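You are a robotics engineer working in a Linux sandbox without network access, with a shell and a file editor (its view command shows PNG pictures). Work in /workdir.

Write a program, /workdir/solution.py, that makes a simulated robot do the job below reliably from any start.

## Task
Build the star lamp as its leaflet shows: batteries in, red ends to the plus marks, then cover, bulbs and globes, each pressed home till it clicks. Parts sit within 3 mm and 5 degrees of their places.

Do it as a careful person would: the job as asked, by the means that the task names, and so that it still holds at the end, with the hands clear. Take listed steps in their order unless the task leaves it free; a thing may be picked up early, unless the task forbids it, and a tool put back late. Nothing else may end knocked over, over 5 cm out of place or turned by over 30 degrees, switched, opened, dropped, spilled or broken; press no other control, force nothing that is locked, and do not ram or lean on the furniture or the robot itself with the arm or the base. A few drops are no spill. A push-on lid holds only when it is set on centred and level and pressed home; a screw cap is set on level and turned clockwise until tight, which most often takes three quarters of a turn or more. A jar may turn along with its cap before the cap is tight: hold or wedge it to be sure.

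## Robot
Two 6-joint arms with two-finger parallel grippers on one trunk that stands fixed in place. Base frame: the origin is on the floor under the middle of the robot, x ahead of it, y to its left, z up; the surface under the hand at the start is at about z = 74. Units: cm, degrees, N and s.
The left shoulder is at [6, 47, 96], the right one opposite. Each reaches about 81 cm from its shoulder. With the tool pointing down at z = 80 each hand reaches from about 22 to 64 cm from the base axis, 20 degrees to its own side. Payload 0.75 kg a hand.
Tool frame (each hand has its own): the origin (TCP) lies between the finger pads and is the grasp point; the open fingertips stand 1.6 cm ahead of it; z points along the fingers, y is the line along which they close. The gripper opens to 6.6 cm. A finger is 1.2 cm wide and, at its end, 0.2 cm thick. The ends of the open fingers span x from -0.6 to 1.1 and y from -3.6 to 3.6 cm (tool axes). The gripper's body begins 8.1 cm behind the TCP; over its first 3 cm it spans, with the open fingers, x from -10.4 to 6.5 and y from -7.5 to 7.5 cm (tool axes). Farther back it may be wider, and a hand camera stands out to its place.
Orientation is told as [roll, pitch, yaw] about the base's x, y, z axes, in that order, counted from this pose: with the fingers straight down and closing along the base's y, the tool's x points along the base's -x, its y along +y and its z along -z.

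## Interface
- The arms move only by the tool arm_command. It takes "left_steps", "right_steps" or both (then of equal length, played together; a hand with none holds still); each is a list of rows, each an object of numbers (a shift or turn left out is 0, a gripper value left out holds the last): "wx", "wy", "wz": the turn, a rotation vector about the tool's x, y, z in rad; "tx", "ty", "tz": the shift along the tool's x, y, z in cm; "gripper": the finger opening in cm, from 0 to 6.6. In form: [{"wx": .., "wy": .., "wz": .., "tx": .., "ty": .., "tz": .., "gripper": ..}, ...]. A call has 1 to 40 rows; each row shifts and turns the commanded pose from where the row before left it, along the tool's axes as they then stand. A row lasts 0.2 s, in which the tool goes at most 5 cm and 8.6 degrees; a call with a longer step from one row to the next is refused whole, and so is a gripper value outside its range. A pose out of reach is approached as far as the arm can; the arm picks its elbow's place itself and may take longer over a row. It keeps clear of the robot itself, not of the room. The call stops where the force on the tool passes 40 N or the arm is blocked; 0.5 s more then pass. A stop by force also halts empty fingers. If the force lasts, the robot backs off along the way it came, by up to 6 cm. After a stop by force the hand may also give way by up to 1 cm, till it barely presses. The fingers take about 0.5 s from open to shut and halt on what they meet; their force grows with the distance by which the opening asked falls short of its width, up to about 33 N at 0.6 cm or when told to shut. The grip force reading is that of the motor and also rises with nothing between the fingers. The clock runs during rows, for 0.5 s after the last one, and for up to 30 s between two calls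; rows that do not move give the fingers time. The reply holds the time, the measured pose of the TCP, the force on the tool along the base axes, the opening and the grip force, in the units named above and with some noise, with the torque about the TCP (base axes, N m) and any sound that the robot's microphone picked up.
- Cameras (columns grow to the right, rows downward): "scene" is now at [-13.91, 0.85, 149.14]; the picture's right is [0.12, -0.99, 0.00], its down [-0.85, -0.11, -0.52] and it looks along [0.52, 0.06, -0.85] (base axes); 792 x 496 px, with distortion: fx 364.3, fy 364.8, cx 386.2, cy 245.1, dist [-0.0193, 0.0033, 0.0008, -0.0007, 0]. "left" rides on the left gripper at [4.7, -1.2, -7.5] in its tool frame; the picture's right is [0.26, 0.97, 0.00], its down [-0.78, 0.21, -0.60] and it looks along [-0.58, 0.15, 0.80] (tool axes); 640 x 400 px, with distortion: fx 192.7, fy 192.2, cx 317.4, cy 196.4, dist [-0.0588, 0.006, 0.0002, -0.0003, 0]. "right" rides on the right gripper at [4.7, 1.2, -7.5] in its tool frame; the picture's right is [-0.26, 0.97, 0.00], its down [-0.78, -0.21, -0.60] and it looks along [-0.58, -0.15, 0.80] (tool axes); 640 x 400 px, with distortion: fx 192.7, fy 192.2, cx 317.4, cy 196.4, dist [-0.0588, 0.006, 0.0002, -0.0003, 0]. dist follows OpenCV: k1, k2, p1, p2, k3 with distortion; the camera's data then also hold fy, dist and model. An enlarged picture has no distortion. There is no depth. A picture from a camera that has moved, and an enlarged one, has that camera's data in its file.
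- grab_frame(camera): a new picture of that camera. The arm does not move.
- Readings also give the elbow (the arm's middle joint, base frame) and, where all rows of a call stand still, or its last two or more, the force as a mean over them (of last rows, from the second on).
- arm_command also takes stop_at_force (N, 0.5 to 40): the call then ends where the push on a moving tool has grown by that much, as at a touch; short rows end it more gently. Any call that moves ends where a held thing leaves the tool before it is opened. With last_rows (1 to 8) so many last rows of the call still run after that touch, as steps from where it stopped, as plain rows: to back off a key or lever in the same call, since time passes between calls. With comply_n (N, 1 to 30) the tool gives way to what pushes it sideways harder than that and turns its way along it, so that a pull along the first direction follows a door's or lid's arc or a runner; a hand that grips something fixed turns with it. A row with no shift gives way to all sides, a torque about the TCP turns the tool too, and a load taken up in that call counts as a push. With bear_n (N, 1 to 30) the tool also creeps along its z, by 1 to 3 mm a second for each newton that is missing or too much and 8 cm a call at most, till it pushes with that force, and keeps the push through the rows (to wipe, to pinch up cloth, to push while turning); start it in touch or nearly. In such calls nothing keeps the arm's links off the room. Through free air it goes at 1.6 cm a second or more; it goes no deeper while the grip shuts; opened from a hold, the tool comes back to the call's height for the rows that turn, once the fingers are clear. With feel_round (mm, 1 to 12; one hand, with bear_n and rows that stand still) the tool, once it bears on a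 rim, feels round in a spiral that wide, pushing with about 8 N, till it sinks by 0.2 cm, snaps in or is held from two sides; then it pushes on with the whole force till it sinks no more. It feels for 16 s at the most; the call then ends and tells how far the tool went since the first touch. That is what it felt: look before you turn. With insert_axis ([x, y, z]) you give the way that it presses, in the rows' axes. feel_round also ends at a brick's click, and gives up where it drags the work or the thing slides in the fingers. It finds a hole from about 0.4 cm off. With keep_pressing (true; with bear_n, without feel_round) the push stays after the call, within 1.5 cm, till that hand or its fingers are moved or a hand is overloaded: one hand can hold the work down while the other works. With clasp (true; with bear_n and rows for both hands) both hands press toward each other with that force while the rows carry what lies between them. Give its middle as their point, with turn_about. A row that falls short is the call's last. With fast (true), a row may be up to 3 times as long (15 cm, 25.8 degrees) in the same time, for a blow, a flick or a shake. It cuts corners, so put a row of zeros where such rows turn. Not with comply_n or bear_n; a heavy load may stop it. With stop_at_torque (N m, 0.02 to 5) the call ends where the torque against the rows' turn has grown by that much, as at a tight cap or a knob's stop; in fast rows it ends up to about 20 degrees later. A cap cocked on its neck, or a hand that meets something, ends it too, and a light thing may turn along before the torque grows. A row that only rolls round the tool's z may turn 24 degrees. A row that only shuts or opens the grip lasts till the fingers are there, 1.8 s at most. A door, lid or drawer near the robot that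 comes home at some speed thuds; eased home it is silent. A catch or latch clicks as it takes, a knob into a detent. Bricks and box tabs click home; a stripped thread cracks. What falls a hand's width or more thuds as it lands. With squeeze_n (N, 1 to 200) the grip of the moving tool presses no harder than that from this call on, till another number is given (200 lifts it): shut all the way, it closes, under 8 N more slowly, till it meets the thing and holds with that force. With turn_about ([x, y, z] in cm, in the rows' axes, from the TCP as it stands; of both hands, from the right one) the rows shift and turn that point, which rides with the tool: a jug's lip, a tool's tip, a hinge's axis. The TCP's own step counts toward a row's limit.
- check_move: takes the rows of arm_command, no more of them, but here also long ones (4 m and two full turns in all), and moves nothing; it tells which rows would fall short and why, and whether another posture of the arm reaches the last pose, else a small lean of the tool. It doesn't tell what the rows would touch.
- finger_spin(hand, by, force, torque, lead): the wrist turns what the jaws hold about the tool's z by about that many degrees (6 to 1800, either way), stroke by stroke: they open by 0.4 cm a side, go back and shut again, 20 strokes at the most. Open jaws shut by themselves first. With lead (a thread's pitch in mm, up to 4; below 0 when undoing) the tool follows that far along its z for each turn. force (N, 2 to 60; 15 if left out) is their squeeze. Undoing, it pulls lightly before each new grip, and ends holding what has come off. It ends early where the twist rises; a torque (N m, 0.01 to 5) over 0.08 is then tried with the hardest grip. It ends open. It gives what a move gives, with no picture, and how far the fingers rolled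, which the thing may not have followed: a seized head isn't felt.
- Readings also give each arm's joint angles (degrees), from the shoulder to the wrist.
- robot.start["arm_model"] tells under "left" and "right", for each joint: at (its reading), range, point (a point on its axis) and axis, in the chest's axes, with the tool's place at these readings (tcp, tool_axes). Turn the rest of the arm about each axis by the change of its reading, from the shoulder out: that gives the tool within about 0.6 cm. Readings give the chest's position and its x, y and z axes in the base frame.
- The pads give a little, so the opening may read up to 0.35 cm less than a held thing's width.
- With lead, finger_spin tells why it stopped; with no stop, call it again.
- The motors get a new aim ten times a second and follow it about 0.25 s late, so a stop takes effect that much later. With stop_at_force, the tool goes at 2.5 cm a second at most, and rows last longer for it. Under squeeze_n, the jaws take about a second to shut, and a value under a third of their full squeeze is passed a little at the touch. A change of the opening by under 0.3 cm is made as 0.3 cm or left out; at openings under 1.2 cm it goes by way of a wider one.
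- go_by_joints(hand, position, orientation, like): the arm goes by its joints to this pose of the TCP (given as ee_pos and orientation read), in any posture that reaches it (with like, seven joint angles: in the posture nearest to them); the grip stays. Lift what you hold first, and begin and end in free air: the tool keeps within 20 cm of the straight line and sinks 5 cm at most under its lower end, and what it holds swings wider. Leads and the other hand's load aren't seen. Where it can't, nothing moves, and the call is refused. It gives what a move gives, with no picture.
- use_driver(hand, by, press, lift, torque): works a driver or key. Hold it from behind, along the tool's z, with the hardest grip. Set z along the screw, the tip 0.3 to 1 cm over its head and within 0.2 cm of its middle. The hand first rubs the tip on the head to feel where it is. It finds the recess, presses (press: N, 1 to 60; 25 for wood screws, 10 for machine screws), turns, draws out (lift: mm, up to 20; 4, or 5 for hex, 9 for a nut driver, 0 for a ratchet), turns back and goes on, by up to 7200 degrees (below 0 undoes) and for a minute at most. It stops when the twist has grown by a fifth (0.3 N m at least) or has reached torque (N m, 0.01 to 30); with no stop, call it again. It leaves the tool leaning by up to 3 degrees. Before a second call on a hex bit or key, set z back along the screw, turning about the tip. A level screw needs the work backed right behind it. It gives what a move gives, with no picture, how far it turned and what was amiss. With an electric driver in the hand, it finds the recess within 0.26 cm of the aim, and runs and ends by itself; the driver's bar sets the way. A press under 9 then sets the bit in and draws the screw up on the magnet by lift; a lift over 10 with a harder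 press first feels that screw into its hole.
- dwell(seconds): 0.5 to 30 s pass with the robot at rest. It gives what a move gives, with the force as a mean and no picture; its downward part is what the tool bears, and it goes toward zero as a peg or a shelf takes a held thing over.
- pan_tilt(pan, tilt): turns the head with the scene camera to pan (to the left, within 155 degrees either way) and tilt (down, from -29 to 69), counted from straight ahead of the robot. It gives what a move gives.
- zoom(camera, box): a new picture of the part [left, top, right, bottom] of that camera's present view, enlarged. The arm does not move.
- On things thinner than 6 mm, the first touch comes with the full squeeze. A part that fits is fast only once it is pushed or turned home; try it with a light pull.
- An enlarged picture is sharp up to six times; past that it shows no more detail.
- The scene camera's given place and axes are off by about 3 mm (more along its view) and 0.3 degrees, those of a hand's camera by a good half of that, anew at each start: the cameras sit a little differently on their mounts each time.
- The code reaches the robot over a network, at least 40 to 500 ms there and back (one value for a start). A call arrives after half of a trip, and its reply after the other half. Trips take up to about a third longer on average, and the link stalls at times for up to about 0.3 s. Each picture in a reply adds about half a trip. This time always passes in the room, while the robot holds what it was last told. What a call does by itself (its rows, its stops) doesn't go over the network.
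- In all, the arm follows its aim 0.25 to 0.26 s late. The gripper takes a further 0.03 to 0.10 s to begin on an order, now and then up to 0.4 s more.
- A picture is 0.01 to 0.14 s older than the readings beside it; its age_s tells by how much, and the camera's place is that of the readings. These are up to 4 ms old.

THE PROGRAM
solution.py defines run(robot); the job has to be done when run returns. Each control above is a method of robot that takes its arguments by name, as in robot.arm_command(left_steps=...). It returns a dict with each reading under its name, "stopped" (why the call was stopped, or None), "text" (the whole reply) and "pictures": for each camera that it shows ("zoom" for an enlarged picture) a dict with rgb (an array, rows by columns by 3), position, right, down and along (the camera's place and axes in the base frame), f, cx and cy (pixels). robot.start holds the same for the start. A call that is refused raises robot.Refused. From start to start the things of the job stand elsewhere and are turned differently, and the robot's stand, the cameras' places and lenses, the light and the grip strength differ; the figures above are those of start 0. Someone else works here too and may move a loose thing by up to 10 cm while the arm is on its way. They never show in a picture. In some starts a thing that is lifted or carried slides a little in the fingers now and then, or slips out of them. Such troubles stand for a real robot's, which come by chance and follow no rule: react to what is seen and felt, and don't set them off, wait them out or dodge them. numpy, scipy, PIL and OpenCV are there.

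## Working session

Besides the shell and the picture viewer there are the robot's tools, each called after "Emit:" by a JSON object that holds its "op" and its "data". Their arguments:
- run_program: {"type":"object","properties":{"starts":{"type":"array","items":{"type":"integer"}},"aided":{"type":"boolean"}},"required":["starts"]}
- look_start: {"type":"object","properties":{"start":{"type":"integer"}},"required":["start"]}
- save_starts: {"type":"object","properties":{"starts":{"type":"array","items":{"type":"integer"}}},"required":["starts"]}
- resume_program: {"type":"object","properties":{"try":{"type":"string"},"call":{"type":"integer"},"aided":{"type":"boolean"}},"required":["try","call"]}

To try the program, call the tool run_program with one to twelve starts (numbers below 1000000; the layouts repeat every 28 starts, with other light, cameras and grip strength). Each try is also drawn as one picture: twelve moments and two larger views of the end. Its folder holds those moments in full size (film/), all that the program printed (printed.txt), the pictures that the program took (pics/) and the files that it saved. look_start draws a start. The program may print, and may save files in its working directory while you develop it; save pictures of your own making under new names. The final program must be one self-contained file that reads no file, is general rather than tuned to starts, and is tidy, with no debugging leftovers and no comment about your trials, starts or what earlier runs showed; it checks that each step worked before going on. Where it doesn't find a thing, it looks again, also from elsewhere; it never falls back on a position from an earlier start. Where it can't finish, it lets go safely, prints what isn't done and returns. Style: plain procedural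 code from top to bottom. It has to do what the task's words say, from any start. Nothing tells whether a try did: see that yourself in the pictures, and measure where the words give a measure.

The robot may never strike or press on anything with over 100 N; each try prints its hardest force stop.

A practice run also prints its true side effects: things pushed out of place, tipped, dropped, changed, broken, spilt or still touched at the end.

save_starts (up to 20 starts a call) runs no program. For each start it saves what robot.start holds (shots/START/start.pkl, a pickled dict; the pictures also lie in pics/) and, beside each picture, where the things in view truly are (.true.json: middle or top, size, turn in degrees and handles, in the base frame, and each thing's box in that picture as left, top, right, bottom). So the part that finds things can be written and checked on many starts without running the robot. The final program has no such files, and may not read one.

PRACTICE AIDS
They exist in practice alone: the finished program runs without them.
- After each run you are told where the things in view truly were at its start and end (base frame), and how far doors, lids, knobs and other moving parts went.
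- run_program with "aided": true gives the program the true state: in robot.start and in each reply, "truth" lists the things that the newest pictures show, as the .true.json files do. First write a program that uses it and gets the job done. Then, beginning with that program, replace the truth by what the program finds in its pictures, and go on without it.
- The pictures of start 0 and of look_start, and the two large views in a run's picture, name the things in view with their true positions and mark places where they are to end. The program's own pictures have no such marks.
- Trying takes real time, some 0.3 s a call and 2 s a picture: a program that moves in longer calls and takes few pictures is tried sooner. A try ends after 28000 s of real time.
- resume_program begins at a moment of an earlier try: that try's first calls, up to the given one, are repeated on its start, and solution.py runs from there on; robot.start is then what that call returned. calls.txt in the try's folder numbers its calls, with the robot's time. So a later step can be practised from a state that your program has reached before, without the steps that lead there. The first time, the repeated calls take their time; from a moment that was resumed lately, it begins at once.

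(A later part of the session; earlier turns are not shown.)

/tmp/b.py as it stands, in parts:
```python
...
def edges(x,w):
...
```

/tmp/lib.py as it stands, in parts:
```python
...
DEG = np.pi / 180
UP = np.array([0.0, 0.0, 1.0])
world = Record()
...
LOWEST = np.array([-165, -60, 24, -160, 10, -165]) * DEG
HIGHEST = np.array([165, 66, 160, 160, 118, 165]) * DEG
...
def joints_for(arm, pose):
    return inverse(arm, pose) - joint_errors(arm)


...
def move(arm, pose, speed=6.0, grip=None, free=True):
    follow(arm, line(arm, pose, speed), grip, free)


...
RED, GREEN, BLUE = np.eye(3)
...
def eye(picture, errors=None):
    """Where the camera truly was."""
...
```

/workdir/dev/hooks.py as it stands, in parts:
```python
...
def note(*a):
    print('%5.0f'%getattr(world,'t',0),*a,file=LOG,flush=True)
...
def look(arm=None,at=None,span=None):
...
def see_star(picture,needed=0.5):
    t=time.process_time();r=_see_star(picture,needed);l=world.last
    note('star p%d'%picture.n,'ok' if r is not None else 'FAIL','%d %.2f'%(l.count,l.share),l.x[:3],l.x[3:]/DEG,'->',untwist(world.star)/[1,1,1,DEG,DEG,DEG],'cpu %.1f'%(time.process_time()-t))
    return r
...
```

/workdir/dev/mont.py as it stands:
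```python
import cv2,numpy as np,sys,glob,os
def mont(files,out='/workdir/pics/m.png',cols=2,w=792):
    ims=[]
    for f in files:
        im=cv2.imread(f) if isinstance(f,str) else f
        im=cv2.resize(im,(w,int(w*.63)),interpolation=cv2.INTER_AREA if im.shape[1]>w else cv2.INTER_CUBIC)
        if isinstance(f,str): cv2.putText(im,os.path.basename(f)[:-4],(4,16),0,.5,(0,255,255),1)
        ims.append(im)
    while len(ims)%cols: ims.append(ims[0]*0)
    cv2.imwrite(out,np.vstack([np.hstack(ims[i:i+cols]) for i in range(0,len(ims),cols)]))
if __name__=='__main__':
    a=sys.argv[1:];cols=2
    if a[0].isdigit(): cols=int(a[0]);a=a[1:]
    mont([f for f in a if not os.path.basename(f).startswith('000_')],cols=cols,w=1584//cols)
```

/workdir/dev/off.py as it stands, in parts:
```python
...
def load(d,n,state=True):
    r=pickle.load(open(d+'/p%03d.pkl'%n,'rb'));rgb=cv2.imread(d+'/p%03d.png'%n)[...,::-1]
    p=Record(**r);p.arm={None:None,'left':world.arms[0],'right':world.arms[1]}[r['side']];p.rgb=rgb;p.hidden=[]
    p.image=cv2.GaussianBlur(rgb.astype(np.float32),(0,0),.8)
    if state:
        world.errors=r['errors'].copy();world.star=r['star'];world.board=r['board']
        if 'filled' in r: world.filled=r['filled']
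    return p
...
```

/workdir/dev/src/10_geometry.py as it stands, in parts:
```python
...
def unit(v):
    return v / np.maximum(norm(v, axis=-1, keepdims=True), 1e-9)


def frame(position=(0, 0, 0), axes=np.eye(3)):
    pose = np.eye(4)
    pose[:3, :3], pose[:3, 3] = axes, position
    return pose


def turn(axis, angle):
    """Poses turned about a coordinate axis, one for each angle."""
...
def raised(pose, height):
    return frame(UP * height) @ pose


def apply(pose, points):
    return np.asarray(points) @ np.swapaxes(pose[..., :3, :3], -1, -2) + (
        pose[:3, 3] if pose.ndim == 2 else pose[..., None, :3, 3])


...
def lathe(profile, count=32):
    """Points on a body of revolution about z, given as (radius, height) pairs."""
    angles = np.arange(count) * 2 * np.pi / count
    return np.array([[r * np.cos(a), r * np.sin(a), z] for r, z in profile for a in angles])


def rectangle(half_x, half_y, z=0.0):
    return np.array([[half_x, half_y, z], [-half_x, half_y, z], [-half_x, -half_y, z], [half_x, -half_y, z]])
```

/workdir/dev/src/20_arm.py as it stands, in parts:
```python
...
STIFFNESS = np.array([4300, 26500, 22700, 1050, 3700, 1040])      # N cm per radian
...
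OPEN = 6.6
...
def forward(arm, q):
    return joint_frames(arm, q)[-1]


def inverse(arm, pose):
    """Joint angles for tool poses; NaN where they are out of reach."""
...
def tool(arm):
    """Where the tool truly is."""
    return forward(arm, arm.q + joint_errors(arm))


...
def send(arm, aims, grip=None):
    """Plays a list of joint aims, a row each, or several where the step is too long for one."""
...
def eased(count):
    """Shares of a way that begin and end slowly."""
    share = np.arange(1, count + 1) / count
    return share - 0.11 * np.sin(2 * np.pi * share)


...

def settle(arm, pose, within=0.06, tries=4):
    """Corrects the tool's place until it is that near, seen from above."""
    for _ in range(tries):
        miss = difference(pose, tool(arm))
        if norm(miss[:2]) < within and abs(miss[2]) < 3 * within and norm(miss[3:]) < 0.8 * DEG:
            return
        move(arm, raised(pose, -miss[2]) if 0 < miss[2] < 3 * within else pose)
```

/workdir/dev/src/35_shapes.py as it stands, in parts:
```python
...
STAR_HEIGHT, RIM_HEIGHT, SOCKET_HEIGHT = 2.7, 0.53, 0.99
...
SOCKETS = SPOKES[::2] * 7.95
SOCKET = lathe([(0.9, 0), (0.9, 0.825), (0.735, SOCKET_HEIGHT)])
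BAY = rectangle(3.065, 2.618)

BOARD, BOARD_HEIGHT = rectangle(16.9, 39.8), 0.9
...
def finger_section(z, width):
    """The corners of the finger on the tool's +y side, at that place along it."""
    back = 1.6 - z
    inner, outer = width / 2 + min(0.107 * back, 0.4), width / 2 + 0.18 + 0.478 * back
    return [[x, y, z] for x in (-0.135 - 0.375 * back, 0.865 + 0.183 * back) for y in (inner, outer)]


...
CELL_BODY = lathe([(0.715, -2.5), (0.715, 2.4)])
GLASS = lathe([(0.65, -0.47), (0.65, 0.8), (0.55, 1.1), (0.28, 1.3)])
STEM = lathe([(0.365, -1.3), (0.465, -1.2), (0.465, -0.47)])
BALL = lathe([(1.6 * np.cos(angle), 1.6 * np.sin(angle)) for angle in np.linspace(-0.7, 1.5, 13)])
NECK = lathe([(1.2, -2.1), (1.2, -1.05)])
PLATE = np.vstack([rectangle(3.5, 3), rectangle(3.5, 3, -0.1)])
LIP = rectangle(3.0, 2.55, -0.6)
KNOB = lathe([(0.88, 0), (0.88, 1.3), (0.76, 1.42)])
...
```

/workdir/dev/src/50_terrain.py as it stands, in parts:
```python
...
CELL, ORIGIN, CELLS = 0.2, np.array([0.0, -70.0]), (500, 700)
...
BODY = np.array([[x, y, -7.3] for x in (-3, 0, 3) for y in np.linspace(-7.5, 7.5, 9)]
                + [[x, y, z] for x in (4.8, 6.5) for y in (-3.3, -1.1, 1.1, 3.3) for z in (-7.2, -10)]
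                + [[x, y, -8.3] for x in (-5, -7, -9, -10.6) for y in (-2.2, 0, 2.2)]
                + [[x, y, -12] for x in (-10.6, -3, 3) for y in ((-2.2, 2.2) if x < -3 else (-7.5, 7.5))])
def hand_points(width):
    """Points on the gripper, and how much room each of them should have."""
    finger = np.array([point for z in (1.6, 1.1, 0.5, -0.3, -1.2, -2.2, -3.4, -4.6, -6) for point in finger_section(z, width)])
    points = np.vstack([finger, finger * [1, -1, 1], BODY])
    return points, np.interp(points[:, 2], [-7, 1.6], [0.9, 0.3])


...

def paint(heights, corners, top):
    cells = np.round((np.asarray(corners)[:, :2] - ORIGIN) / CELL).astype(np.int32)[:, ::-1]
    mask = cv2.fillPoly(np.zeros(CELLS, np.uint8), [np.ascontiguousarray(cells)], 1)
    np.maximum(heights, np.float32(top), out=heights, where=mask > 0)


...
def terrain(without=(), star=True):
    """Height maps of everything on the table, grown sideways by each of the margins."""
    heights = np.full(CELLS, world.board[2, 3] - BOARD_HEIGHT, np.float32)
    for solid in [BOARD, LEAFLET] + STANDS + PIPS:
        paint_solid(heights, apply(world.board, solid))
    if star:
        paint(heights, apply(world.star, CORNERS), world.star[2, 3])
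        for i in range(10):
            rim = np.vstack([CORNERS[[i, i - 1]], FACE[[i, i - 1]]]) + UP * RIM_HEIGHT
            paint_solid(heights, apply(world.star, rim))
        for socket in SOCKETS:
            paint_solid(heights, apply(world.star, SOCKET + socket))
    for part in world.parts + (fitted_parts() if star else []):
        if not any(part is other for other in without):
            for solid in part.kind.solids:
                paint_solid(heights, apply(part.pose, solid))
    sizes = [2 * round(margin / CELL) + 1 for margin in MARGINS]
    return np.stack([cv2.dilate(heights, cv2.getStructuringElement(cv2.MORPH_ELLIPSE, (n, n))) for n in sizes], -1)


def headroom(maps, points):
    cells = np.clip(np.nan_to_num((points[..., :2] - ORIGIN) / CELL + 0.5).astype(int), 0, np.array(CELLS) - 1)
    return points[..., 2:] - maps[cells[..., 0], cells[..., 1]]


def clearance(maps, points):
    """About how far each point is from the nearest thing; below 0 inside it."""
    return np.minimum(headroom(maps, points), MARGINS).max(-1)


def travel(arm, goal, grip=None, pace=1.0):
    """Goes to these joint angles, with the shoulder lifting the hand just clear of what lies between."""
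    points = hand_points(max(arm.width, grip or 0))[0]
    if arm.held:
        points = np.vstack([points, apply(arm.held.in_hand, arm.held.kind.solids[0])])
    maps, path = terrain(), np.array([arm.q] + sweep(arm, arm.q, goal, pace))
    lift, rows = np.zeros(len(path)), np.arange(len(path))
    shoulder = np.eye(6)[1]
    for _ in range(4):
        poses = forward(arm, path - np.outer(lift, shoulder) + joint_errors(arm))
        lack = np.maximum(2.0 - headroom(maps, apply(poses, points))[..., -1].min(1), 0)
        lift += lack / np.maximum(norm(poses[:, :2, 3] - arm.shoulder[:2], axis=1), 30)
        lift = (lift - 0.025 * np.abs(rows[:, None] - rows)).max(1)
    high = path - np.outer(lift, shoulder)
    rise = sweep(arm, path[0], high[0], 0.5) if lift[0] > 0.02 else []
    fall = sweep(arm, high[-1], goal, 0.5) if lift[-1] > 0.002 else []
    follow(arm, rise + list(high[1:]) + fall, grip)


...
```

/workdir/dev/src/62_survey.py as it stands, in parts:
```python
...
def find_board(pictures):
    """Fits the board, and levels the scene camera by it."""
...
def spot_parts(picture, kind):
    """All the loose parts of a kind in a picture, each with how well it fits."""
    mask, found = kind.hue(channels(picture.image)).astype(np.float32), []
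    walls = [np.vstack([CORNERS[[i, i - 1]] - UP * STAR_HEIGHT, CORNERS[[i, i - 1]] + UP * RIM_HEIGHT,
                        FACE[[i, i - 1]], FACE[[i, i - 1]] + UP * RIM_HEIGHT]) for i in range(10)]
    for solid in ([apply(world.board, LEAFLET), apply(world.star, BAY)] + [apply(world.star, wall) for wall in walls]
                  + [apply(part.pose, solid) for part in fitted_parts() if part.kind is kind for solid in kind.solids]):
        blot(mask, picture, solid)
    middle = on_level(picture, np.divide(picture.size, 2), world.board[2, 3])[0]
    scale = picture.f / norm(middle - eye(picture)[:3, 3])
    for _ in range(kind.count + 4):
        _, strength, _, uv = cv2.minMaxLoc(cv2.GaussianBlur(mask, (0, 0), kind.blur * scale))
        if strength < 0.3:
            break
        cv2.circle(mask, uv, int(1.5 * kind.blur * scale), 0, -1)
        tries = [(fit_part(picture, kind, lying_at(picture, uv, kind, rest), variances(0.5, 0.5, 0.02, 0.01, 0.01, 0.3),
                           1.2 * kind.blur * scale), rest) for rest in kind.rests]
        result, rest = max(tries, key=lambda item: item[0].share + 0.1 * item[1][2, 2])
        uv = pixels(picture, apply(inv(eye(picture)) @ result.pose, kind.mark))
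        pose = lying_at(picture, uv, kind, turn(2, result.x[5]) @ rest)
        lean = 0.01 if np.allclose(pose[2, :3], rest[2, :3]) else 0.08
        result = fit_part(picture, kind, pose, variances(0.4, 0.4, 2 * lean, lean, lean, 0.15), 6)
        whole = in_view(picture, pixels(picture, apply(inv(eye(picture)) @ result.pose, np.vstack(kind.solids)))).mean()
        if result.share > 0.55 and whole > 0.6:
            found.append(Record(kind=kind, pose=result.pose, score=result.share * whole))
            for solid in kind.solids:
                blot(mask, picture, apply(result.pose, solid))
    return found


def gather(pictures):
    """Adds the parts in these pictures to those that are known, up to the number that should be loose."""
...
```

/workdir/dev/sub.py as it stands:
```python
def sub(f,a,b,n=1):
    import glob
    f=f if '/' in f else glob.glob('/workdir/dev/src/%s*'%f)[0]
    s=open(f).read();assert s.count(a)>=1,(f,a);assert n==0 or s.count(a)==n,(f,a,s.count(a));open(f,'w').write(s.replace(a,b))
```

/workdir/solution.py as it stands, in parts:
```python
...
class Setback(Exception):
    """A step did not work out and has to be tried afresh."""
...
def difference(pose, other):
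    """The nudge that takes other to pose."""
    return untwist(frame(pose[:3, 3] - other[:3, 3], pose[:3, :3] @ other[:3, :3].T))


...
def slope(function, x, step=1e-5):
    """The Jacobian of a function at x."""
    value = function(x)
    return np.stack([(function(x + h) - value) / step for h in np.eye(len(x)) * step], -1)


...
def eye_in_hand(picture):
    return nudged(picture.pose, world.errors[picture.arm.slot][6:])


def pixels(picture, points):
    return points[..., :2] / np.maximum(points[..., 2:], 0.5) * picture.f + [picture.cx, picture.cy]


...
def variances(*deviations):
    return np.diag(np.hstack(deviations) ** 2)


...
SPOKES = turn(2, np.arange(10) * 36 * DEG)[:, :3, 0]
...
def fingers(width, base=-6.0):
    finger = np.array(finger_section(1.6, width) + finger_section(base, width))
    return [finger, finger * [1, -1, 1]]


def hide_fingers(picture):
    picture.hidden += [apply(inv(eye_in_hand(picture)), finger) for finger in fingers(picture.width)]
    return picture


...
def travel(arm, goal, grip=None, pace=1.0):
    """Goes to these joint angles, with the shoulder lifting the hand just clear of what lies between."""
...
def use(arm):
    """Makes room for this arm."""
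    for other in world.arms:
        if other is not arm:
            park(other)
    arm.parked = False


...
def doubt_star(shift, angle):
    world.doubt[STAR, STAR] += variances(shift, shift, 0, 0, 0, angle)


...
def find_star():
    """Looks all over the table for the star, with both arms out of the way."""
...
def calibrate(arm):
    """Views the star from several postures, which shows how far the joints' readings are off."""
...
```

View /workdir/pics/m.png

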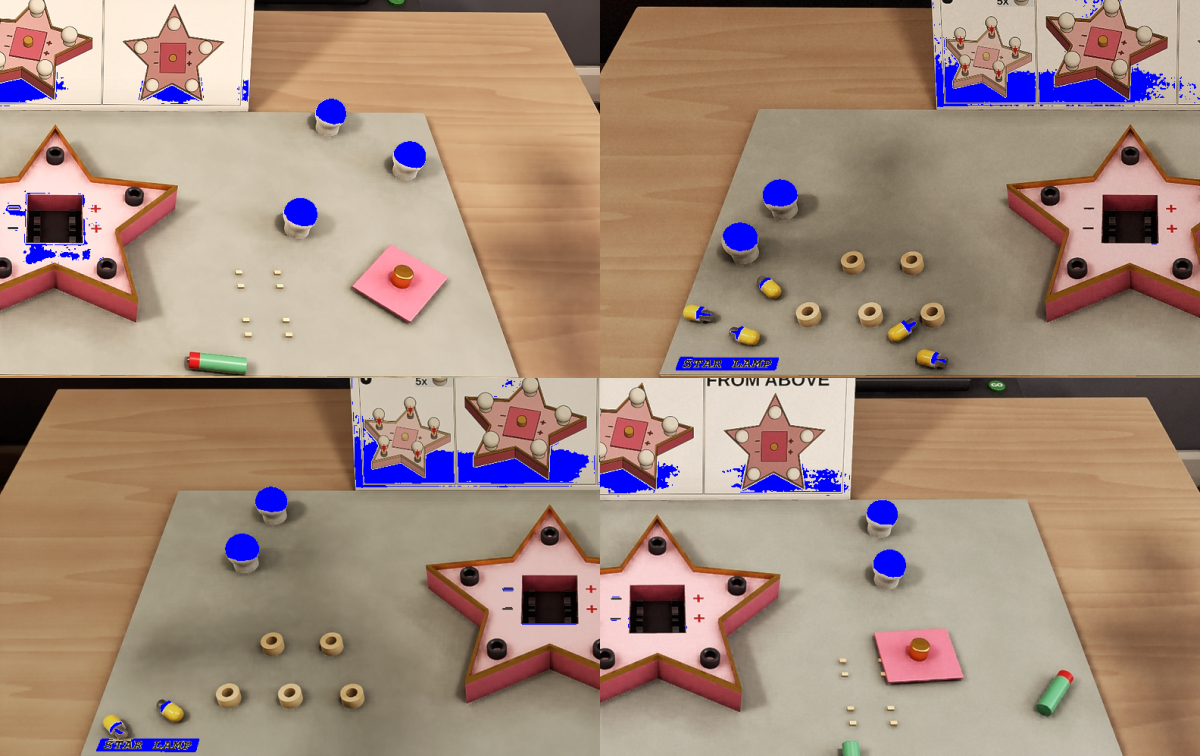

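```bash
cd /workdir; cat > dev/src/38_kinds.py <<'E'

# ---------------------------------------------------------------- the kinds of parts

def spun(count, pose=np.eye(4), whole=2 * np.pi):
    return turn(2, np.arange(count) * whole / count) @ pose


def grip_at(point, pitch, width, gap, cost, depth=1.6, roll=0.0, spin=0.0):
    """A way to hold a part: the tool's pose in its frame, with that depth of the pads at the point.

    At pitch 0 the fingers point down the part's z; a pitch above 0 brings the camera toward that end.
    """
    pose = turn(2, spin) @ frame(point) @ turn(1, np.pi + pitch) @ turn(2, roll) @ frame((-0.365, 0, -depth))
    return Record(pose=pose, width=width, opening=width + 2 * gap, cost=cost, fits=roll == 0)


def side_grip(along, pitch, width, gap, cost, roll=0.0):
    """Holds a cylinder that lies on its side, the fingertips just clear of the ground."""
    return grip_at((-np.sign(pitch) * (0.52 - 0.5 * abs(np.cos(pitch))), 0, along), pitch, width, gap, cost, roll=roll)


def knob_grips(height):
    return [grip_at((-0.4 * np.sin(pitch), 0, height + 0.5 * abs(np.sin(pitch))), pitch, 1.8, 0.5, 2 * pitch ** 2, spin=spin)
            for pitch in np.arange(-42, 43, 7) * DEG for spin in np.arange(0, 180, 15) * DEG]


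def whitish(c):
    """Pixels without a hue that are brighter than the others of their sort nearby."""
    blue = c @ BLUE
    plain = (np.abs(c @ (REDDISH - GREENISH)) < 16) & (c @ BLUISH > -18) & (blue > 70)
    usual = (blue * plain).sum() / max(plain.sum(), 1)
    around = (cv2.blur(blue * plain, (111, 111)) + 0.2 * usual) / (cv2.blur(1.0 * plain, (111, 111)) + 0.2)
    return plain & (blue > 1.15 * around)


# hue tells a kind's pixels; blur is the size of their patch and mark its middle. rests are the ways a part may lie
# about and underside what it then lies on. spins leave it looking the same. seats are its places in the star, where
# it first touches when it is still entry too high, and top is where it is pressed.
LYING = turn(1, np.pi / 2)
BATTERY = Record(
    name="battery", solids=[CELL_BODY], edges=battery_edges, hue=lambda c: c @ (GREENISH - REDDISH) > 28,
    blur=0.8, mark=-0.4 * UP, rests=spun(12, LYING), spins=spun(36),
    underside=lathe([(0.715, z) for z in np.linspace(-2.45, 2.35, 17)]),
    grips=[side_grip(along, sign * pitch, 1.43, gap, 2 * np.cos(pitch) ** 2 + 0.5 * abs(along) + 0.8 - gap)
           for sign in (1, -1) for pitch in np.arange(55, 126, 7) * DEG for along in (0, -0.8, 0.8) for gap in (0.4, 0.8)],
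    seats=[frame((x, 0, -1.5)) @ turn(2, -np.pi / 2) @ LYING for x in (1.27, -1.27)], entry=2.2, top=0.7)
COVER = Record(
    name="cover", solids=[PLATE, KNOB], edges=cover_edges,
    hue=lambda c: (c @ (REDDISH - GREENISH) > 40) & (c @ (BLUISH - GREENISH) > -5),
    blur=1.8, mark=0 * UP, rests=spun(8, whole=np.pi), spins=spun(2),
    underside=np.vstack([np.linspace(LIP, np.roll(LIP, 1, 0), 24).reshape(-1, 3), PLATE - 0.1 * UP]),
    grips=knob_grips(0.2), seats=[frame(0.25 * UP)], entry=0.4, top=1.42)
BULB = Record(
    name="bulb", solids=[GLASS, STEM], edges=bulb_edges, hue=lambda c: (c @ BLUISH < -55) & (c @ GREENISH > 3),
    blur=0.4, mark=0.6 * UP, rests=spun(12, LYING), spins=spun(36),
    underside=lathe([(0.65, z) for z in np.linspace(-0.45, 0.8, 5)]),
    grips=[side_grip(0.1, pitch, 1.3, gap, 0.7 - gap)
           for pitch in np.r_[36:55:3, 62:120:14, -47, -62:-120:-14] * DEG for gap in (0.3, 0.7)]
    + [side_grip(0, pitch, 2.6, 0.4, 1.5, roll) for pitch in np.r_[62:120:28] * DEG for roll in (-np.pi / 2, np.pi / 2)][2:4],
    seats=[frame(socket + (SOCKET_HEIGHT + 0.47) * UP) for socket in SOCKETS], entry=0.83, top=1.3)
GLOBE = Record(
    name="globe", solids=[BALL, NECK], edges=globe_edges, hue=whitish,
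    blur=0.8, mark=0 * UP, rests=[np.eye(4), *spun(8, turn(1, 79 * DEG))], spins=spun(36),
    underside=np.vstack([BALL, NECK]),
    grips=[grip_at((0, 0, 0), pitch, 3.2, gap, 1 - gap, 0.5) for pitch in np.arange(-60, 61, 6) * DEG for gap in (0.5, 1.0)],
    seats=[frame(socket + 2.1 * UP) for socket in SOCKETS], entry=2.8, top=1.6)
KINDS = [BATTERY, COVER, BULB, GLOBE]


def fitted_parts():
    return [Record(kind=kind, pose=world.star @ kind.seats[i]) for kind in KINDS for i in world.filled[kind.name]]

E
cat > /tmp/e.py <<'E'
import sys;sys.path.insert(0,'dev')
from sub import sub
sub('62','kind.count','len(kind.seats)',0)
sub('38',"+ [side_grip(0, pitch, 2.6, 0.4, 1.5, roll) for pitch in np.r_[62:120:28] * DEG for roll in (-np.pi / 2, np.pi / 2)][2:4],","+ [side_grip(0, np.pi / 2, 2.6, 0.4, 1.5, roll) for roll in (-np.pi / 2, np.pi / 2)],")
sub('50','''    finger = np.array([point for z in (1.6, 1.1, 0.5, -0.3, -1.2, -2.2, -3.4, -4.6, -6) for point in finger_section(z, width)])
    points = np.vstack([finger, finger * [1, -1, 1], BODY])
    return points, np.interp(points[:, 2], [-7, 1.6], [0.9, 0.3])
''','''    sections = np.array([finger_section(z, width) for z in (1.6, 1.1, 0.5, -0.3, -1.2, -2.2, -3.4, -4.6, -6)])
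    finger = np.hstack([sections, (sections[:, :2] + sections[:, 2:]) / 2]).reshape(-1, 3)
    return np.vstack([finger, finger * [1, -1, 1], BODY])
''')
sub('50','''    """Points on the gripper, and how much room each of them should have."""
''','')
sub('50','hand_points(max(arm.width, grip or 0))[0]','hand_points(max(arm.width, grip or 0))')
sub('50','''        for i in range(10):
            rim''','''        heights[filled_cells(apply(world.star, BAY))] = world.star[2, 3] - BAY_DEPTH
        for i in range(10):
            rim''')
sub('50','''def paint(heights, corners, top):
    cells = np.round((np.asarray(corners)[:, :2] - ORIGIN) / CELL).astype(np.int32)[:, ::-1]
    mask = cv2.fillPoly(np.zeros(CELLS, np.uint8), [np.ascontiguousarray(cells)], 1)
    np.maximum(heights, np.float32(top), out=heights, where=mask > 0)
''','''def filled_cells(corners):
    cells = np.round((np.asarray(corners)[:, :2] - ORIGIN) / CELL).astype(np.int32)[:, ::-1]
    return cv2.fillPoly(np.zeros(CELLS, np.uint8), [np.ascontiguousarray(cells)], 1) > 0


def paint(heights, corners, top):
    np.maximum(heights, np.float32(top), out=heights, where=filled_cells(corners))
''')
sub('35','BAY = rectangle(3.065, 2.618)','BAY, BAY_DEPTH = rectangle(3.065, 2.618), 2.4')
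open('dev/src/70_plan.py','w').write('''
# ---------------------------------------------------------------- choosing how to take and to place

HOVER = 4.0


def strain(arm, poses):
    """How awkward these tool poses are for the arm; infinite where it cannot take them."""
    q = joints_for(arm, poses)
    room = np.minimum(q - LOWEST, HIGHEST - q) / (np.array([10, 8, 16, 25, 22, 15]) * DEG)
    return np.where((room > 0).all(-1), 2 * (np.maximum(1 - room, 0) ** 2).sum(-1), np.inf)


def crowding(maps, poses, opening):
    """How badly the hand lacks room in these poses, which it reaches straight from above."""
    points = hand_points(opening)
    wanted = np.interp(points[:, 2], [-7, -1, 1.6], [1.3, 0.6, 0.4])
    lack = np.maximum(wanted - clearance(maps, apply(poses, points) + 0.3 * UP), 0).max(-1)
    return np.where(lack < 0.7, 20 * lack ** 2, np.inf)


def hand_costs(maps, poses, openings, arms):
    """The costs of tool poses (grips by spins) for each arm."""
    costs = np.full((len(arms),) + poses.shape[:2], np.inf)
    level = (poses[..., 2, 2] < -0.45) & (np.abs(poses[..., 2, 1]) < 0.3)
    for opening in set(openings):
        chosen = level & (np.array(openings) == opening)[:, None]
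        reach = np.array([np.maximum(strain(arm, poses[chosen]), strain(arm, raised(poses[chosen], HOVER))) for arm in arms])
        some = np.isfinite(reach).any(0)
        reach[:, some] += crowding(maps, poses[chosen][some], opening)
        costs[:, chosen] = reach + 10 * poses[chosen][:, 2, 1] ** 2
    return costs


def tool_poses(kind, pose, grips):
    return pose @ kind.spins @ np.array([grip.pose for grip in grips])[:, None]


def resting_costs(maps, kind, pose):
    """The costs of taking a part from that pose or of leaving it there, by arm, grip and spin."""
    costs = hand_costs(maps, tool_poses(kind, pose, kind.grips), [grip.opening for grip in kind.grips], world.arms)
    return costs + np.array([grip.cost for grip in kind.grips])[:, None]


def seating_costs(maps, kind, seat, grips, arms):
    """The same for setting it into the star, which the camera should see from above."""
    poses = tool_poses(kind, raised(world.star @ kind.seats[seat], 0.9 * (kind is BATTERY)), grips)
    costs = hand_costs(maps, poses, [grip.width + 0.4 for grip in grips], arms)
    steepness = -(poses[..., :3, :3] @ unit(np.array([-4.4, 0, 8.5])))[..., 2]
    return costs + 8 * np.maximum(0.8 - steepness, 0) + np.where([[grip.fits] for grip in grips], 0, np.inf)


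def free_spots(maps):
    """Level places on the table with room round them."""
    spots = np.array([(x, y, world.board[2, 3] - BOARD_HEIGHT) for x in (30, 34, 38) for y in range(-36, 37, 4)])
    around = spots[:, None] + lathe([(0, 0.1), (2, 0.1), (3.6, 0.1)], 12)
    spots = spots[headroom(maps, around)[..., -1].min(1) > 0]
    return [min(spots, key=lambda spot: norm(spot[:2] - wish)) for wish in ((34, 0), (34, 16), (34, -16), (34, 30))
            if len(spots)]


def choose(kind):
    """The best next move with a loose part of that kind: into the star, or else to where it is easier to take."""
    maps = terrain()
    seats = [seat for seat in range(len(kind.seats)) if seat not in world.filled[kind.name]]
    seating = np.array([seating_costs(maps, kind, seat, kind.grips, world.arms).min(-1) for seat in seats])
    hardness = np.minimum(seating.min((1, 2)), 5)
    seating = (seating - 0.5 * hardness[:, None, None]).min(0)
    moves = []
    parts = [part for part in world.parts if part.kind is kind]
    takes = [resting_costs(terrain([part]), kind, part.pose) + part.trouble for part in parts]

    def offer(after, stopover):
        for part, costs in zip(parts, takes):
            totals = costs + after[..., None]
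            arm, grip, spin = np.unravel_index(np.argmin(totals), totals.shape)
            moves.append(Record(cost=totals.min(), part=part, arm=world.arms[arm], grip=kind.grips[grip],
                                hold=kind.spins[spin] @ kind.grips[grip].pose, stopover=stopover))

    offer(seating, None)
    if min(move.cost for move in moves) > 4:
        for spot in free_spots(maps):
            for rest in kind.rests[:1] if kind is GLOBE else kind.rests:
                pose = frame(spot - UP * apply(rest, kind.underside)[:, 2].min()) @ rest
                costs = resting_costs(maps, kind, pose).min(-1)
                offer(costs + (costs + seating).min() + 2, pose)
    return min(moves, key=lambda move: move.cost)

''')
sub('62','Record(kind=kind, pose=result.pose, score','Record(kind=kind, pose=result.pose, trouble=0, score')
E
python /tmp/e.py
cat > dev/t_plan.py <<'E'
exec(open('/workdir/dev/off.py').read())
L=pickle.load(open('dev/layouts.pkl','rb'));K={k.name:k for k in KINDS};world.errors=np.zeros(36)
def desc(m):
    P=m.part.pose@m.hold;return '%s%s %.1f p%d t%d o%.1f'%(m.arm.side[0].upper(),'*' if m.stopover is not None else '',m.cost,round(np.degrees(np.arctan2(m.grip.pose[2,0],-m.grip.pose[2,2]))),round(np.degrees(np.arccos(-P[2,2]))),m.grip.opening)
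for s in sorted(L):
    world.board,world.star,ps=L[s];world.parts=[Record(kind=K[n],pose=p,trouble=0) for n,p in ps];world.filled={k:[] for k in K}
    world.star=frame((-float(sys.argv[1]),0,0))@world.star;t0=time.time();print(s,world.star[:2,3],end=' ')
    for kind in KINDS:
        print('|',kind.name[:2],end=' ');n=0
        while len(world.filled[kind.name])<len(kind.seats) and n<12:
            m=choose(kind);print(desc(m),end=', ');n+=1
            if not np.isfinite(m.cost): break
            if m.stopover is not None: m.part.pose=m.stopover;continue
            maps=terrain();seats=[i for i in range(len(kind.seats)) if i not in world.filled[kind.name]]
            c=[seating_costs(maps,kind,i,[m.grip],[m.arm]).min()-.5*min(5,seating_costs(maps,kind,i,kind.grips,world.arms).min()) for i in seats]
            world.filled[kind.name].append(seats[np.argmin(c)]);world.parts=[p for p in world.parts if p is not m.part]
    print('%.0fs'%(time.time()-t0))
E
python dev/t_plan.py 7 2>&1 | head -20
```

```text
0 [47.43  0.01] | ba R 0.3 p-76 t14 o3.0, R 1.8 p-76 t14 o3.0, | co R 0.1 p14 t14 o2.8, | bu L 0.1 p45 t45 o2.7, L 0.2 p39 t51 o2.7, L 1.7 p54 t37 o1.9, L* 2.0 p-62 t28 o2.7, R 0.0 p39 t51 o2.7, L* 2.0 p-76 t14 o2.7, L 0.0 p39 t51 o2.7, | gl L 0.0 p12 t12 o5.2, R 0.0 p30 t30 o5.2, L 0.0 p-6 t6 o5.2, R 0.0 p36 t36 o5.2, R 0.0 p36 t36 o5.2, 2s
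1 [47.61  0.12] | ba R 0.3 p-76 t14 o3.0, R 1.1 p-69 t21 o3.0, | co R 0.2 p14 t14 o2.8, | bu L 0.0 p39 t51 o2.7, L 0.0 p45 t45 o2.7, L 0.0 p48 t42 o2.7, L 0.0 p45 t45 o2.7, L 0.3 p45 t45 o2.7, | gl R 0.0 p-6 t6 o5.2, L 0.0 p-6 t6 o5.2, R 0.0 p24 t24 o5.2, L 0.0 p42 t42 o5.2, R 0.0 p36 t36 o5.2, 2s
3 [47.04  0.93] | ba R 0.4 p-76 t14 o3.0, R 1.8 p-69 t21 o3.0, | co R 0.3 p14 t14 o2.8, | bu L 0.0 p42 t48 o2.7, L 0.0 p48 t42 o2.7, L* 2.0 p76 t14 o2.7, R 0.0 p39 t51 o2.7, L* 3.6 p-118 t28 o1.9, L 0.0 p45 t45 o2.7, R* 8.2 p18 t50 o3.4, R 0.0 p45 t45 o2.7, | gl L 0.0 p0 t0 o5.2, R 0.0 p-6 t6 o5.2, L 0.0 p-6 t6 o5.2, R 0.1 p42 t42 o5.2, R 1.4 p36 t36 o5.2, 2s
4 [46.92 -0.41] | ba L 0.3 p104 t14 o3.0, R 1.0 p-76 t14 o3.0, | co R 0.1 p14 t14 o2.8, | bu L 0.0 p45 t45 o2.7, L 0.1 p48 t42 o2.7, L 1.2 p51 t39 o1.9, L 1.2 p45 t46 o1.9, L 2.0 p45 t45 o1.9, | gl R 0.0 p-6 t6 o5.2, R 0.0 p6 t6 o5.2, L 0.0 p-6 t6 o5.2, L 0.0 p-6 t6 o5.2, R 0.0 p36 t36 o5.2, 2s
5 [53.04 -5.03] | ba R 0.4 p-76 t14 o3.0, R 1.1 p-69 t21 o3.0, | co R 0.3 p21 t21 o2.8, | bu L 0.0 p39 t51 o2.7, L 0.1 p54 t36 o2.7, L 1.2 p51 t39 o2.7, L* 2.0 p-104 t14 o2.7, R 0.0 p39 t51 o2.7, L* 5.2 p45 t46 o2.7, R 0.0 p42 t48 o2.7, | gl R 0.0 p18 t18 o5.2, R 0.0 p30 t30 o5.2, L 0.0 p30 t30 o5.2, R 0.0 p36 t36 o5.2, L inf p-60 t60 o4.2, 2s
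6 [47.64 -0.03] | ba R 0.3 p-76 t28 o3.0, R 1.1 p-76 t14 o3.0, | co R 0.2 p14 t14 o2.8, | bu L 0.0 p36 t54 o2.7, L 0.0 p42 t48 o2.7, L 0.0 p54 t36 o2.7, L 0.2 p48 t42 o2.7, L* 2.0 p-90 t0 o2.7, R 0.0 p39 t51 o2.7, | gl R 0.0 p-6 t6 o5.2, L 0.0 p12 t12 o5.2, L 0.0 p24 t24 o5.2, R 0.0 p12 t12 o5.2, R 0.1 p36 t36 o5.2, 2s
7 [47.7  -4.68] | ba R 0.2 p-90 t0 o3.0, R 0.7 p83 t7 o3.0, | co R 0.0 p-7 t7 o2.8, | bu L 0.0 p45 t45 o2.7, L 0.0 p42 t48 o2.7, L 0.5 p54 t36 o1.9, L 1.1 p45 t45 o2.7, L* 2.0 p45 t45 o2.7, R 0.0 p39 t51 o2.7, | gl L 0.0 p-6 t6 o5.2, R 0.0 p-6 t6 o5.2, R 0.0 p12 t12 o5.2, L 0.0 p36 t36 o5.2, R 0.1 p36 t36 o5.2, 2s
8 [47.26 -0.54] | ba R 0.3 p-76 t14 o3.0, R 1.9 p-76 t14 o3.0, | co R 0.1 p14 t14 o2.8, | bu L 0.0 p48 t42 o2.7, L 0.0 p54 t36 o2.7, L 0.0 p51 t39 o2.7, L* 2.0 p-76 t14 o2.7, R 0.0 p39 t51 o2.7, R* 2.0 p-90 t0 o2.7, R 0.0 p39 t51 o2.7, | gl R 0.0 p0 t0 o5.2, R 0.0 p-6 t6 o5.2, L 0.0 p-6 t6 o5.2, L 0.0 p42 t42 o5.2, R 0.0 p36 t36 o5.2, 2s
9 [47.75 -4.69] | ba R 0.2 p-90 t0 o3.0, R 0.4 p-76 t7 o3.0, | co R 0.0 p-7 t7 o2.8, | bu L 0.0 p45 t45 o2.7, L 0.0 p48 t42 o2.7, L 0.1 p54 t36 o2.7, L 0.4 p45 t45 o2.7, L* 5.0 p18 t0 o3.4, R 0.0 p51 t39 o2.7, | gl R 0.0 p-6 t6 o5.2, R 0.0 p-6 t6 o5.2, L 0.0 p36 t36 o5.2, R 0.1 p36 t36 o5.2, L* 2.1 p42 t42 o5.2, R 0.0 p-6 t6 o5.2, 2s
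10 [47.61  0.51] | ba R 0.4 p-76 t14 o3.0, R 1.2 p-69 t21 o3.0, | co R 0.5 p21 t13 o2.8, | bu L 0.0 p45 t45 o2.7, L 0.0 p51 t39 o2.7, L 0.0 p45 t45 o2.7, L 0.0 p36 t54 o2.7, L 2.1 p48 t42 o1.9, | gl R 0.0 p0 t0 o5.2, L 0.0 p24 t24 o5.2, R 0.0 p-6 t6 o5.2, L 0.0 p12 t12 o5.2, R 0.0 p36 t36 o5.2, 2s
11 [47.59  0.37] | ba R 0.3 p-76 t14 o3.0, R 1.6 p-62 t28 o3.0, | co R 0.2 p14 t14 o2.8, | bu L 0.0 p54 t36 o2.7, L 0.7 p54 t36 o2.7, L 1.1 p51 t39 o2.7, L* 2.0 p-62 t28 o2.7, R 0.0 p39 t51 o2.7, L* 2.0 p-90 t0 o2.7, R 0.0 p42 t48 o2.7, | gl R 0.0 p-6 t6 o5.2, L 0.0 p-6 t6 o5.2, L 0.0 p24 t24 o5.2, R 0.0 p6 t6 o5.2, R 2.0 p36 t36 o5.2, 2s
12 [47.61  0.02] | ba R 0.3 p-76 t14 o3.0, R 1.6 p-69 t21 o2.2, | co R 0.3 p21 t29 o2.8, | bu L 0.0 p54 t36 o2.7, L 0.0 p45 t45 o2.7, L 0.5 p45 t45 o2.7, L 4.2 p45 t45 o1.9, L* 5.0 p18 t0 o3.4, R 0.0 p39 t51 o2.7, | gl R 0.0 p-6 t6 o5.2, R 0.0 p36 t36 o5.2, R 0.0 p36 t36 o5.2, L 0.0 p24 t24 o5.2, L 0.0 p36 t36 o5.2, 2s
13 [47.37  0.4 ] | ba R 0.3 p-76 t14 o3.0, R 1.8 p-62 t42 o3.0, | co R 0.2 p14 t14 o2.8, | bu L 0.0 p48 t42 o2.7, L 1.5 p51 t40 o1.9, L 1.9 p54 t37 o1.9, L* 5.0 p18 t0 o3.4, R 0.0 p39 t51 o2.7, L inf p36 t126 o1.9, | gl L 0.0 p-6 t6 o5.2, L 0.0 p12 t12 o5.2, R 0.0 p24 t24 o5.2, R 0.0 p42 t42 o5.2, L inf p-60 t60 o4.2, 2s
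14 [47.32  0.09] | ba R 0.3 p-76 t14 o3.0, R 1.1 p-76 t14 o3.0, | co R 0.1 p14 t14 o2.8, | bu L 0.0 p42 t48 o2.7, L 0.0 p45 t45 o2.7, L 0.0 p54 t36 o2.7, L 1.9 p51 t40 o1.9, L* 2.0 p76 t14 o2.7, R 0.0 p39 t51 o2.7, | gl L 0.0 p-6 t6 o5.2, L 0.0 p18 t18 o5.2, R 0.0 p30 t30 o5.2, R 0.0 p36 t36 o5.2, R 0.4 p36 t36 o5.2, 2s
15 [52.79 -4.64] | ba R 0.4 p-76 t14 o3.0, R 1.1 p-69 t21 o3.0, | co R 0.3 p21 t21 o2.8, | bu L 0.0 p39 t51 o2.7, L 0.3 p45 t45 o2.7, L 1.3 p36 t55 o1.9, L* 2.0 p-76 t14 o2.7, R 0.0 p39 t51 o2.7, L* 2.8 p-90 t0 o1.9, R 0.0 p42 t48 o2.7, | gl R 0.0 p-6 t6 o5.2, R 0.0 p36 t36 o5.2, L 0.0 p36 t36 o5.2, R 2.5 p42 t42 o5.2, L* 3.1 p-42 t42 o5.2, R 0.2 p36 t36 o5.2, 2s
16 [47.99 -9.34] | ba R 0.2 p90 t0 o3.0, R 0.9 p-76 t14 o3.0, | co R 0.0 p0 t0 o2.8, | bu L 0.0 p45 t45 o2.7, L 0.1 p45 t45 o2.7, L 0.5 p45 t45 o2.7, L* 5.0 p18 t0 o3.4, R 0.0 p39 t51 o2.7, L* 8.2 p18 t50 o3.4, R 0.0 p54 t36 o2.7, | gl L 0.0 p30 t30 o5.2, R 0.0 p-6 t6 o5.2, R 0.0 p18 t18 o5.2, R 0.0 p36 t36 o5.2, L* 4.1 p-48 t48 o5.2, R 0.0 p-6 t6 o5.2, 2s
19 [47.59  9.79] | ba L 0.8 p-76 t14 o3.0, R* 2.2 p90 t0 o3.0, L 0.2 p90 t0 o3.0, | co R 1.4 p42 t42 o2.8, | bu L 0.0 p54 t36 o2.7, L 0.0 p54 t36 o2.7, L 0.0 p54 t36 o2.7, L 2.4 p54 t37 o1.9, L 3.6 p42 t48 o1.9, | gl L 0.0 p6 t6 o5.2, L 0.0 p6 t6 o5.2, R 0.0 p42 t42 o5.2, R 0.0 p24 t24 o5.2, R* 2.0 p-54 t54 o5.2, L 0.0 p18 t18 o5.2, 3s
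```

```bash
cd /workdir; cat > /tmp/e.py <<'E'
import sys;sys.path.insert(0,'dev')
from sub import sub
s=open('dev/src/20_arm.py').read()
s=s[:s.index('def settle(')]+'''def sink(arm, depth):
    """Lowers the aim straight down, which keeps the joints' friction as it is."""
    aim = forward(arm, arm.aim)
    send(arm, inverse(arm, np.array([raised(aim, -depth * share) for share in eased(int(abs(depth) / 0.25) + 2)])))


def set_fingers(arm, opening):
    send(arm, [arm.aim], opening)


def line_up(arm, pose, point, within, drop=0.12, tries=4):
    """Comes down to a pose in small steps, until that point of the tool is that near, seen from above."""
    move(arm, raised(pose, drop * tries / 2), 3)
    for attempt in range(tries):
        miss = apply(pose, point) - apply(tool(arm), point)
        if norm(miss[:2]) < within:
            break
        move(arm, raised(pose, max(-miss[2] - drop, -drop)))


def lean_on(arm, point, base, force):
    """Presses straight down at a point of the tool, from the aim at which it just touched."""
    lever = slope(lambda q: apply(forward(arm, q), point), arm.q)
    aim = base - force * lever[2] / STIFFNESS
    send(arm, [arm.aim + (aim - arm.aim) * share for share in eased(3)])

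'''
open('dev/src/20_arm.py','w').write(s)
open('dev/src/80_act.py','w').write('''
# ---------------------------------------------------------------- taking and placing

TIP = np.array([0.365, 0, 1.6])


def reach_over(arm, pose, grip=None):
    goal = joints_for(arm, pose)
    if np.isnan(goal).any():
        raise Setback("the place is out of reach")
    travel(arm, goal, grip, 0.7 if arm.held else 1.0)


def grasp(arm, pose, grip):
    """Comes down on a thing from the hover above it and shuts the fingers on it."""
    move(arm, raised(pose, 2.3), 5, grip.opening)
    line_up(arm, raised(pose, 1.5), TIP, 0.3 * (grip.opening - grip.width) / 2)
    move(arm, pose, 2.5, free=False)
    height = tool(arm)[2, 3] - pose[2, 3]
    if height > 0.1:
        sink(arm, min(height, 0.4))
    set_fingers(arm, 0)
    if not grip.width - 0.5 < arm.width < grip.width + 0.25:
        raise Setback("the fingers did not get hold")


def see_held(arm):
    """Measures how the part sits in the fingers."""
    part = arm.held
    size = np.ptp(np.vstack(part.kind.solids), axis=0).max()
    picture = hide_fingers(look(arm, apply(tool(arm), part.in_hand[:3, 3]), 3 + 1.6 * size))
    result = fit_part(picture, part.kind, part.in_hand, variances(0.25, 0.08, 0.25, 0.04, 0.1, 0.04), 0.04 * picture.f,
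                      eye_in_hand(picture))
    if result.share < 0.55:
        raise Setback(f"the {part.kind.name} is not in the fingers as it should be")
    part.in_hand = result.pose


def take(plan):
    arm, part, kind = plan.arm, plan.part, plan.part.kind
    use(arm)
    reach_over(arm, raised(part.pose @ plan.hold, HOVER), OPEN)
    picture = hide_fingers(look(arm, part.pose[:3, 3], 8 + 4 * kind.blur))
    tries = [fit_part(picture, kind, frame(shift) @ part.pose, variances(0.7, 0.7, 0.2, 0.04, 0.04, 0.15), 0.05 * picture.f)
             for shift in [(0, 0, 0), *SPOKES[::2] * 0.6]]
    seen = max(tries, key=lambda result: result.count)
    if seen.share < 0.6:
        raise Setback(f"the {kind.name} is not where it was")
    grasp(arm, seen.pose @ plan.hold, plan.grip)
    world.parts = [other for other in world.parts if other is not part]
    arm.held, part.width, part.in_hand = part, plan.grip.width, inv(tool(arm)) @ seen.pose
    part.in_hand[1, 3] = inv(plan.hold)[1, 3]
    move(arm, raised(tool(arm), HOVER), 5)
    see_held(arm)


def star_near(arm, at):
    """The star's pose as this arm has to aim at it, from a picture about that point."""
    picture = hide_fingers(look(arm, at, 26))
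    if arm.held:
        picture.hidden += [apply(inv(eye_in_hand(picture)) @ arm.held.in_hand, solid) for solid in arm.held.kind.solids]
    seen = see_star(picture)
    if seen is None:
        raise Setback("the star is not where it was")
    return eye(picture) @ seen


def bring(arm):
    """Carries the held part over the best seat. Returns the seat and the part's pose there, in the star's frame."""
    part, kind, maps = arm.held, arm.held.kind, terrain()
    grips = [Record(pose=inv(part.in_hand), width=part.width, fits=True)]
    seats = [seat for seat in range(len(kind.seats)) if seat not in world.filled[kind.name]]
    costs = np.array([seating_costs(maps, kind, seat, grips, [arm])[0, 0]
                      - 0.5 * min(seating_costs(maps, kind, seat, kind.grips, world.arms).min(), 5) for seat in seats])
    if not np.isfinite(costs.min()):
        raise Setback(f"the {kind.name} cannot be set in as it is held")
    row, spin = np.unravel_index(np.argmin(costs), costs.shape)
    home = kind.seats[seats[row]] @ kind.spins[spin]
    reach_over(arm, raised(world.star @ home @ inv(part.in_hand), kind.entry + 1.5))
    return seats[row], home


def let_go(arm, width):
    set_fingers(arm, width + 0.6)
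    arm.held = None
    move(arm, raised(tool(arm), HOVER), 5)


def slide_star(goal):
    """Slides the star over the board by a bare socket or by the cover's knob."""
    if world.filled["cover"] and world.filled["bulb"]:
        handles, grips = COVER.seats, COVER.grips
    else:
        handles, grips = [frame(socket) for socket in SOCKETS], knob_grips(0.15)
    maps, costs = terrain(), []
    for handle in handles:
        poses = tool_poses(COVER, handle, grips)
        costs.append(hand_costs(maps, world.star @ poses, [grip.opening for grip in grips], world.arms)
                     + [strain(arm, goal @ poses) for arm in world.arms] + [[grip.cost] for grip in grips])
    if not np.isfinite(np.min(costs)):
        raise Setback("no hand reaches the star")
    handle, side, grip, spin = np.unravel_index(np.argmin(costs), np.shape(costs))
    arm, hold = world.arms[side], handles[handle] @ COVER.spins[spin] @ grips[grip].pose
    use(arm)
    reach_over(arm, raised(world.star @ hold, HOVER), OPEN)
    grasp(arm, star_near(arm, world.star[:3, 3]) @ hold, grips[grip])
    move(arm, goal @ inv(world.star) @ tool(arm), 4, free=False)
    world.star = goal
    doubt_star(0.5, 3 * DEG)
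    let_go(arm, grips[grip].width + 0.4)

''')
open('dev/hooks.py','a').write('''
class Counting:
    def __init__(s,r): s.r=r;s.start=r.start;s.n=0
    def __getattr__(s,k):
        f=getattr(s.r,k)
        def g(**a): s.n+=1;return f(**a)
        return g
class Pk(pickle.Pickler):
    def persistent_id(s,o):
        for k in KINDS:
            if o is k: return k.name
        if o is world.robot: return 'robot'
class Up(pickle.Unpickler):
    def persistent_load(s,i): return world.robot if i=='robot' else [k for k in KINDS if k.name==i][0]
def checkpoint(name,extra=None):
    note('CHECKPOINT',name,'call',world.robot.n)
    Pk(open('cp%d.pkl'%world.robot.n,'wb')).dump(({k:v for k,v in vars(world).items() if k not in('pic','last','reply')},extra))
def restore(robot,d,n):
    world.robot=Counting(robot);world.robot.n=n;w,extra=Up(open('/workdir/runs/%s/cp%d.pkl'%(d,n),'rb')).load();vars(world).update(w);return extra
_wake=wake
def wake(robot): _wake(Counting(robot))
def D(x): return np.round(x/np.array([1,1,1,DEG,DEG,DEG]),2)
def overlay(p,kind,T,name):
    im=cv2.imread('p%03d.png'%p.n);e=kind.edges(p,T);uv=pixels(p,apply(T,e[0]))
    for u in uv: cv2.circle(im,tuple(np.round(u*8).astype(int).tolist()),9,(255,0,0),-1,cv2.LINE_AA,3)
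    cv2.imwrite('o%03d.png'%p.n,im)
_fit_part=fit_part
def fit_part(picture,kind,pose,spread,reach,camera=None):
    r=_fit_part(picture,kind,pose,spread,reach,camera)
    if picture.arm and r.count>getattr(picture,'best',-1):
        picture.best=r.count;overlay(picture,kind,inv(eye(picture) if camera is None else camera)@r.pose,'')
        note(' fit p%d'%picture.n,kind.name,r.count,'%.2f'%r.share,D(r.x),*(['in hand',r.pose[:3,3],r.pose[:3,2]] if camera is not None else []))
    return r
_grasp=grasp
def grasp(arm,pose,grip):
    try: _grasp(arm,pose,grip)
    finally: note(' grasp',arm.side,'off',D(difference(tool(arm),pose)),'width',arm.width,'of',grip.width,'ff',world.reply[arm.side+'_finger_force'])
_choose=choose
def choose(kind):
    m=_choose(kind);P=m.part.pose@m.hold
    note('PLAN',kind.name,m.part.pose[:3,3],m.arm.side,'stop' if m.stopover is not None else '','cost %.1f pitch %d tilt %d open %.1f'%(m.cost,round(np.degrees(np.arctan2(m.grip.pose[2,0],-m.grip.pose[2,2]))),round(np.degrees(np.arccos(-P[2,2]))),m.grip.opening));return m
''')
E
python /tmp/e.py
cat > dev/build.sh <<'E'
#!/bin/bash
cd /workdir; cat dev/src/*.py dev/hooks.py $1 > solution.py; python -m pyflakes solution.py 2>/dev/null | grep -v redefinition; python -c "import ast;ast.parse(open('/workdir/solution.py').read())"
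E
chmod +x dev/build.sh
cat > /tmp/t.py <<'E'
def survey():
    find_star();P=[look(at=(x,y,75),span=60) for y in(-24,24) for x in(33,62)]
    find_board(P);world.parts=[];gather(P);note('survey',len(world.parts))
def run(robot):
    wake(robot);survey()
    for a in world.arms: calibrate(a)
    checkpoint('calibrated')
    slide_star(frame((-7,0,0))@world.star);survey();checkpoint('slid')
    m=choose(BATTERY);take(m);a=m.arm;seat,home=bring(a);checkpoint('battery',(seat,home))
    see_held(a);S=star_near(a,world.star[:3,3]);H=S@home;P=H@inv(a.held.in_hand);c=a.held.in_hand[:3,3]
    line_up(a,raised(P,2.4),c,.06)
    def st(t): note(t,D(difference(tool(a)@a.held.in_hand,H)),a.force,a.width)
    st('lined')
    for i in range(9): sink(a,.3);st('sink')
    look(a,H[:3,3],14);see_held(a);st('seen')
    base=a.aim
    for f in (8,16,24):
        lean_on(a,c,base,f);st('push %d'%f)
        if world.clicks: break
    lean_on(a,c,base,0);st('eased');look(a,H[:3,3],14)
    let_go(a,1.2);look(a,H[:3,3],14)
E
dev/build.sh /tmp/t.py
```

```text
(no output)
```

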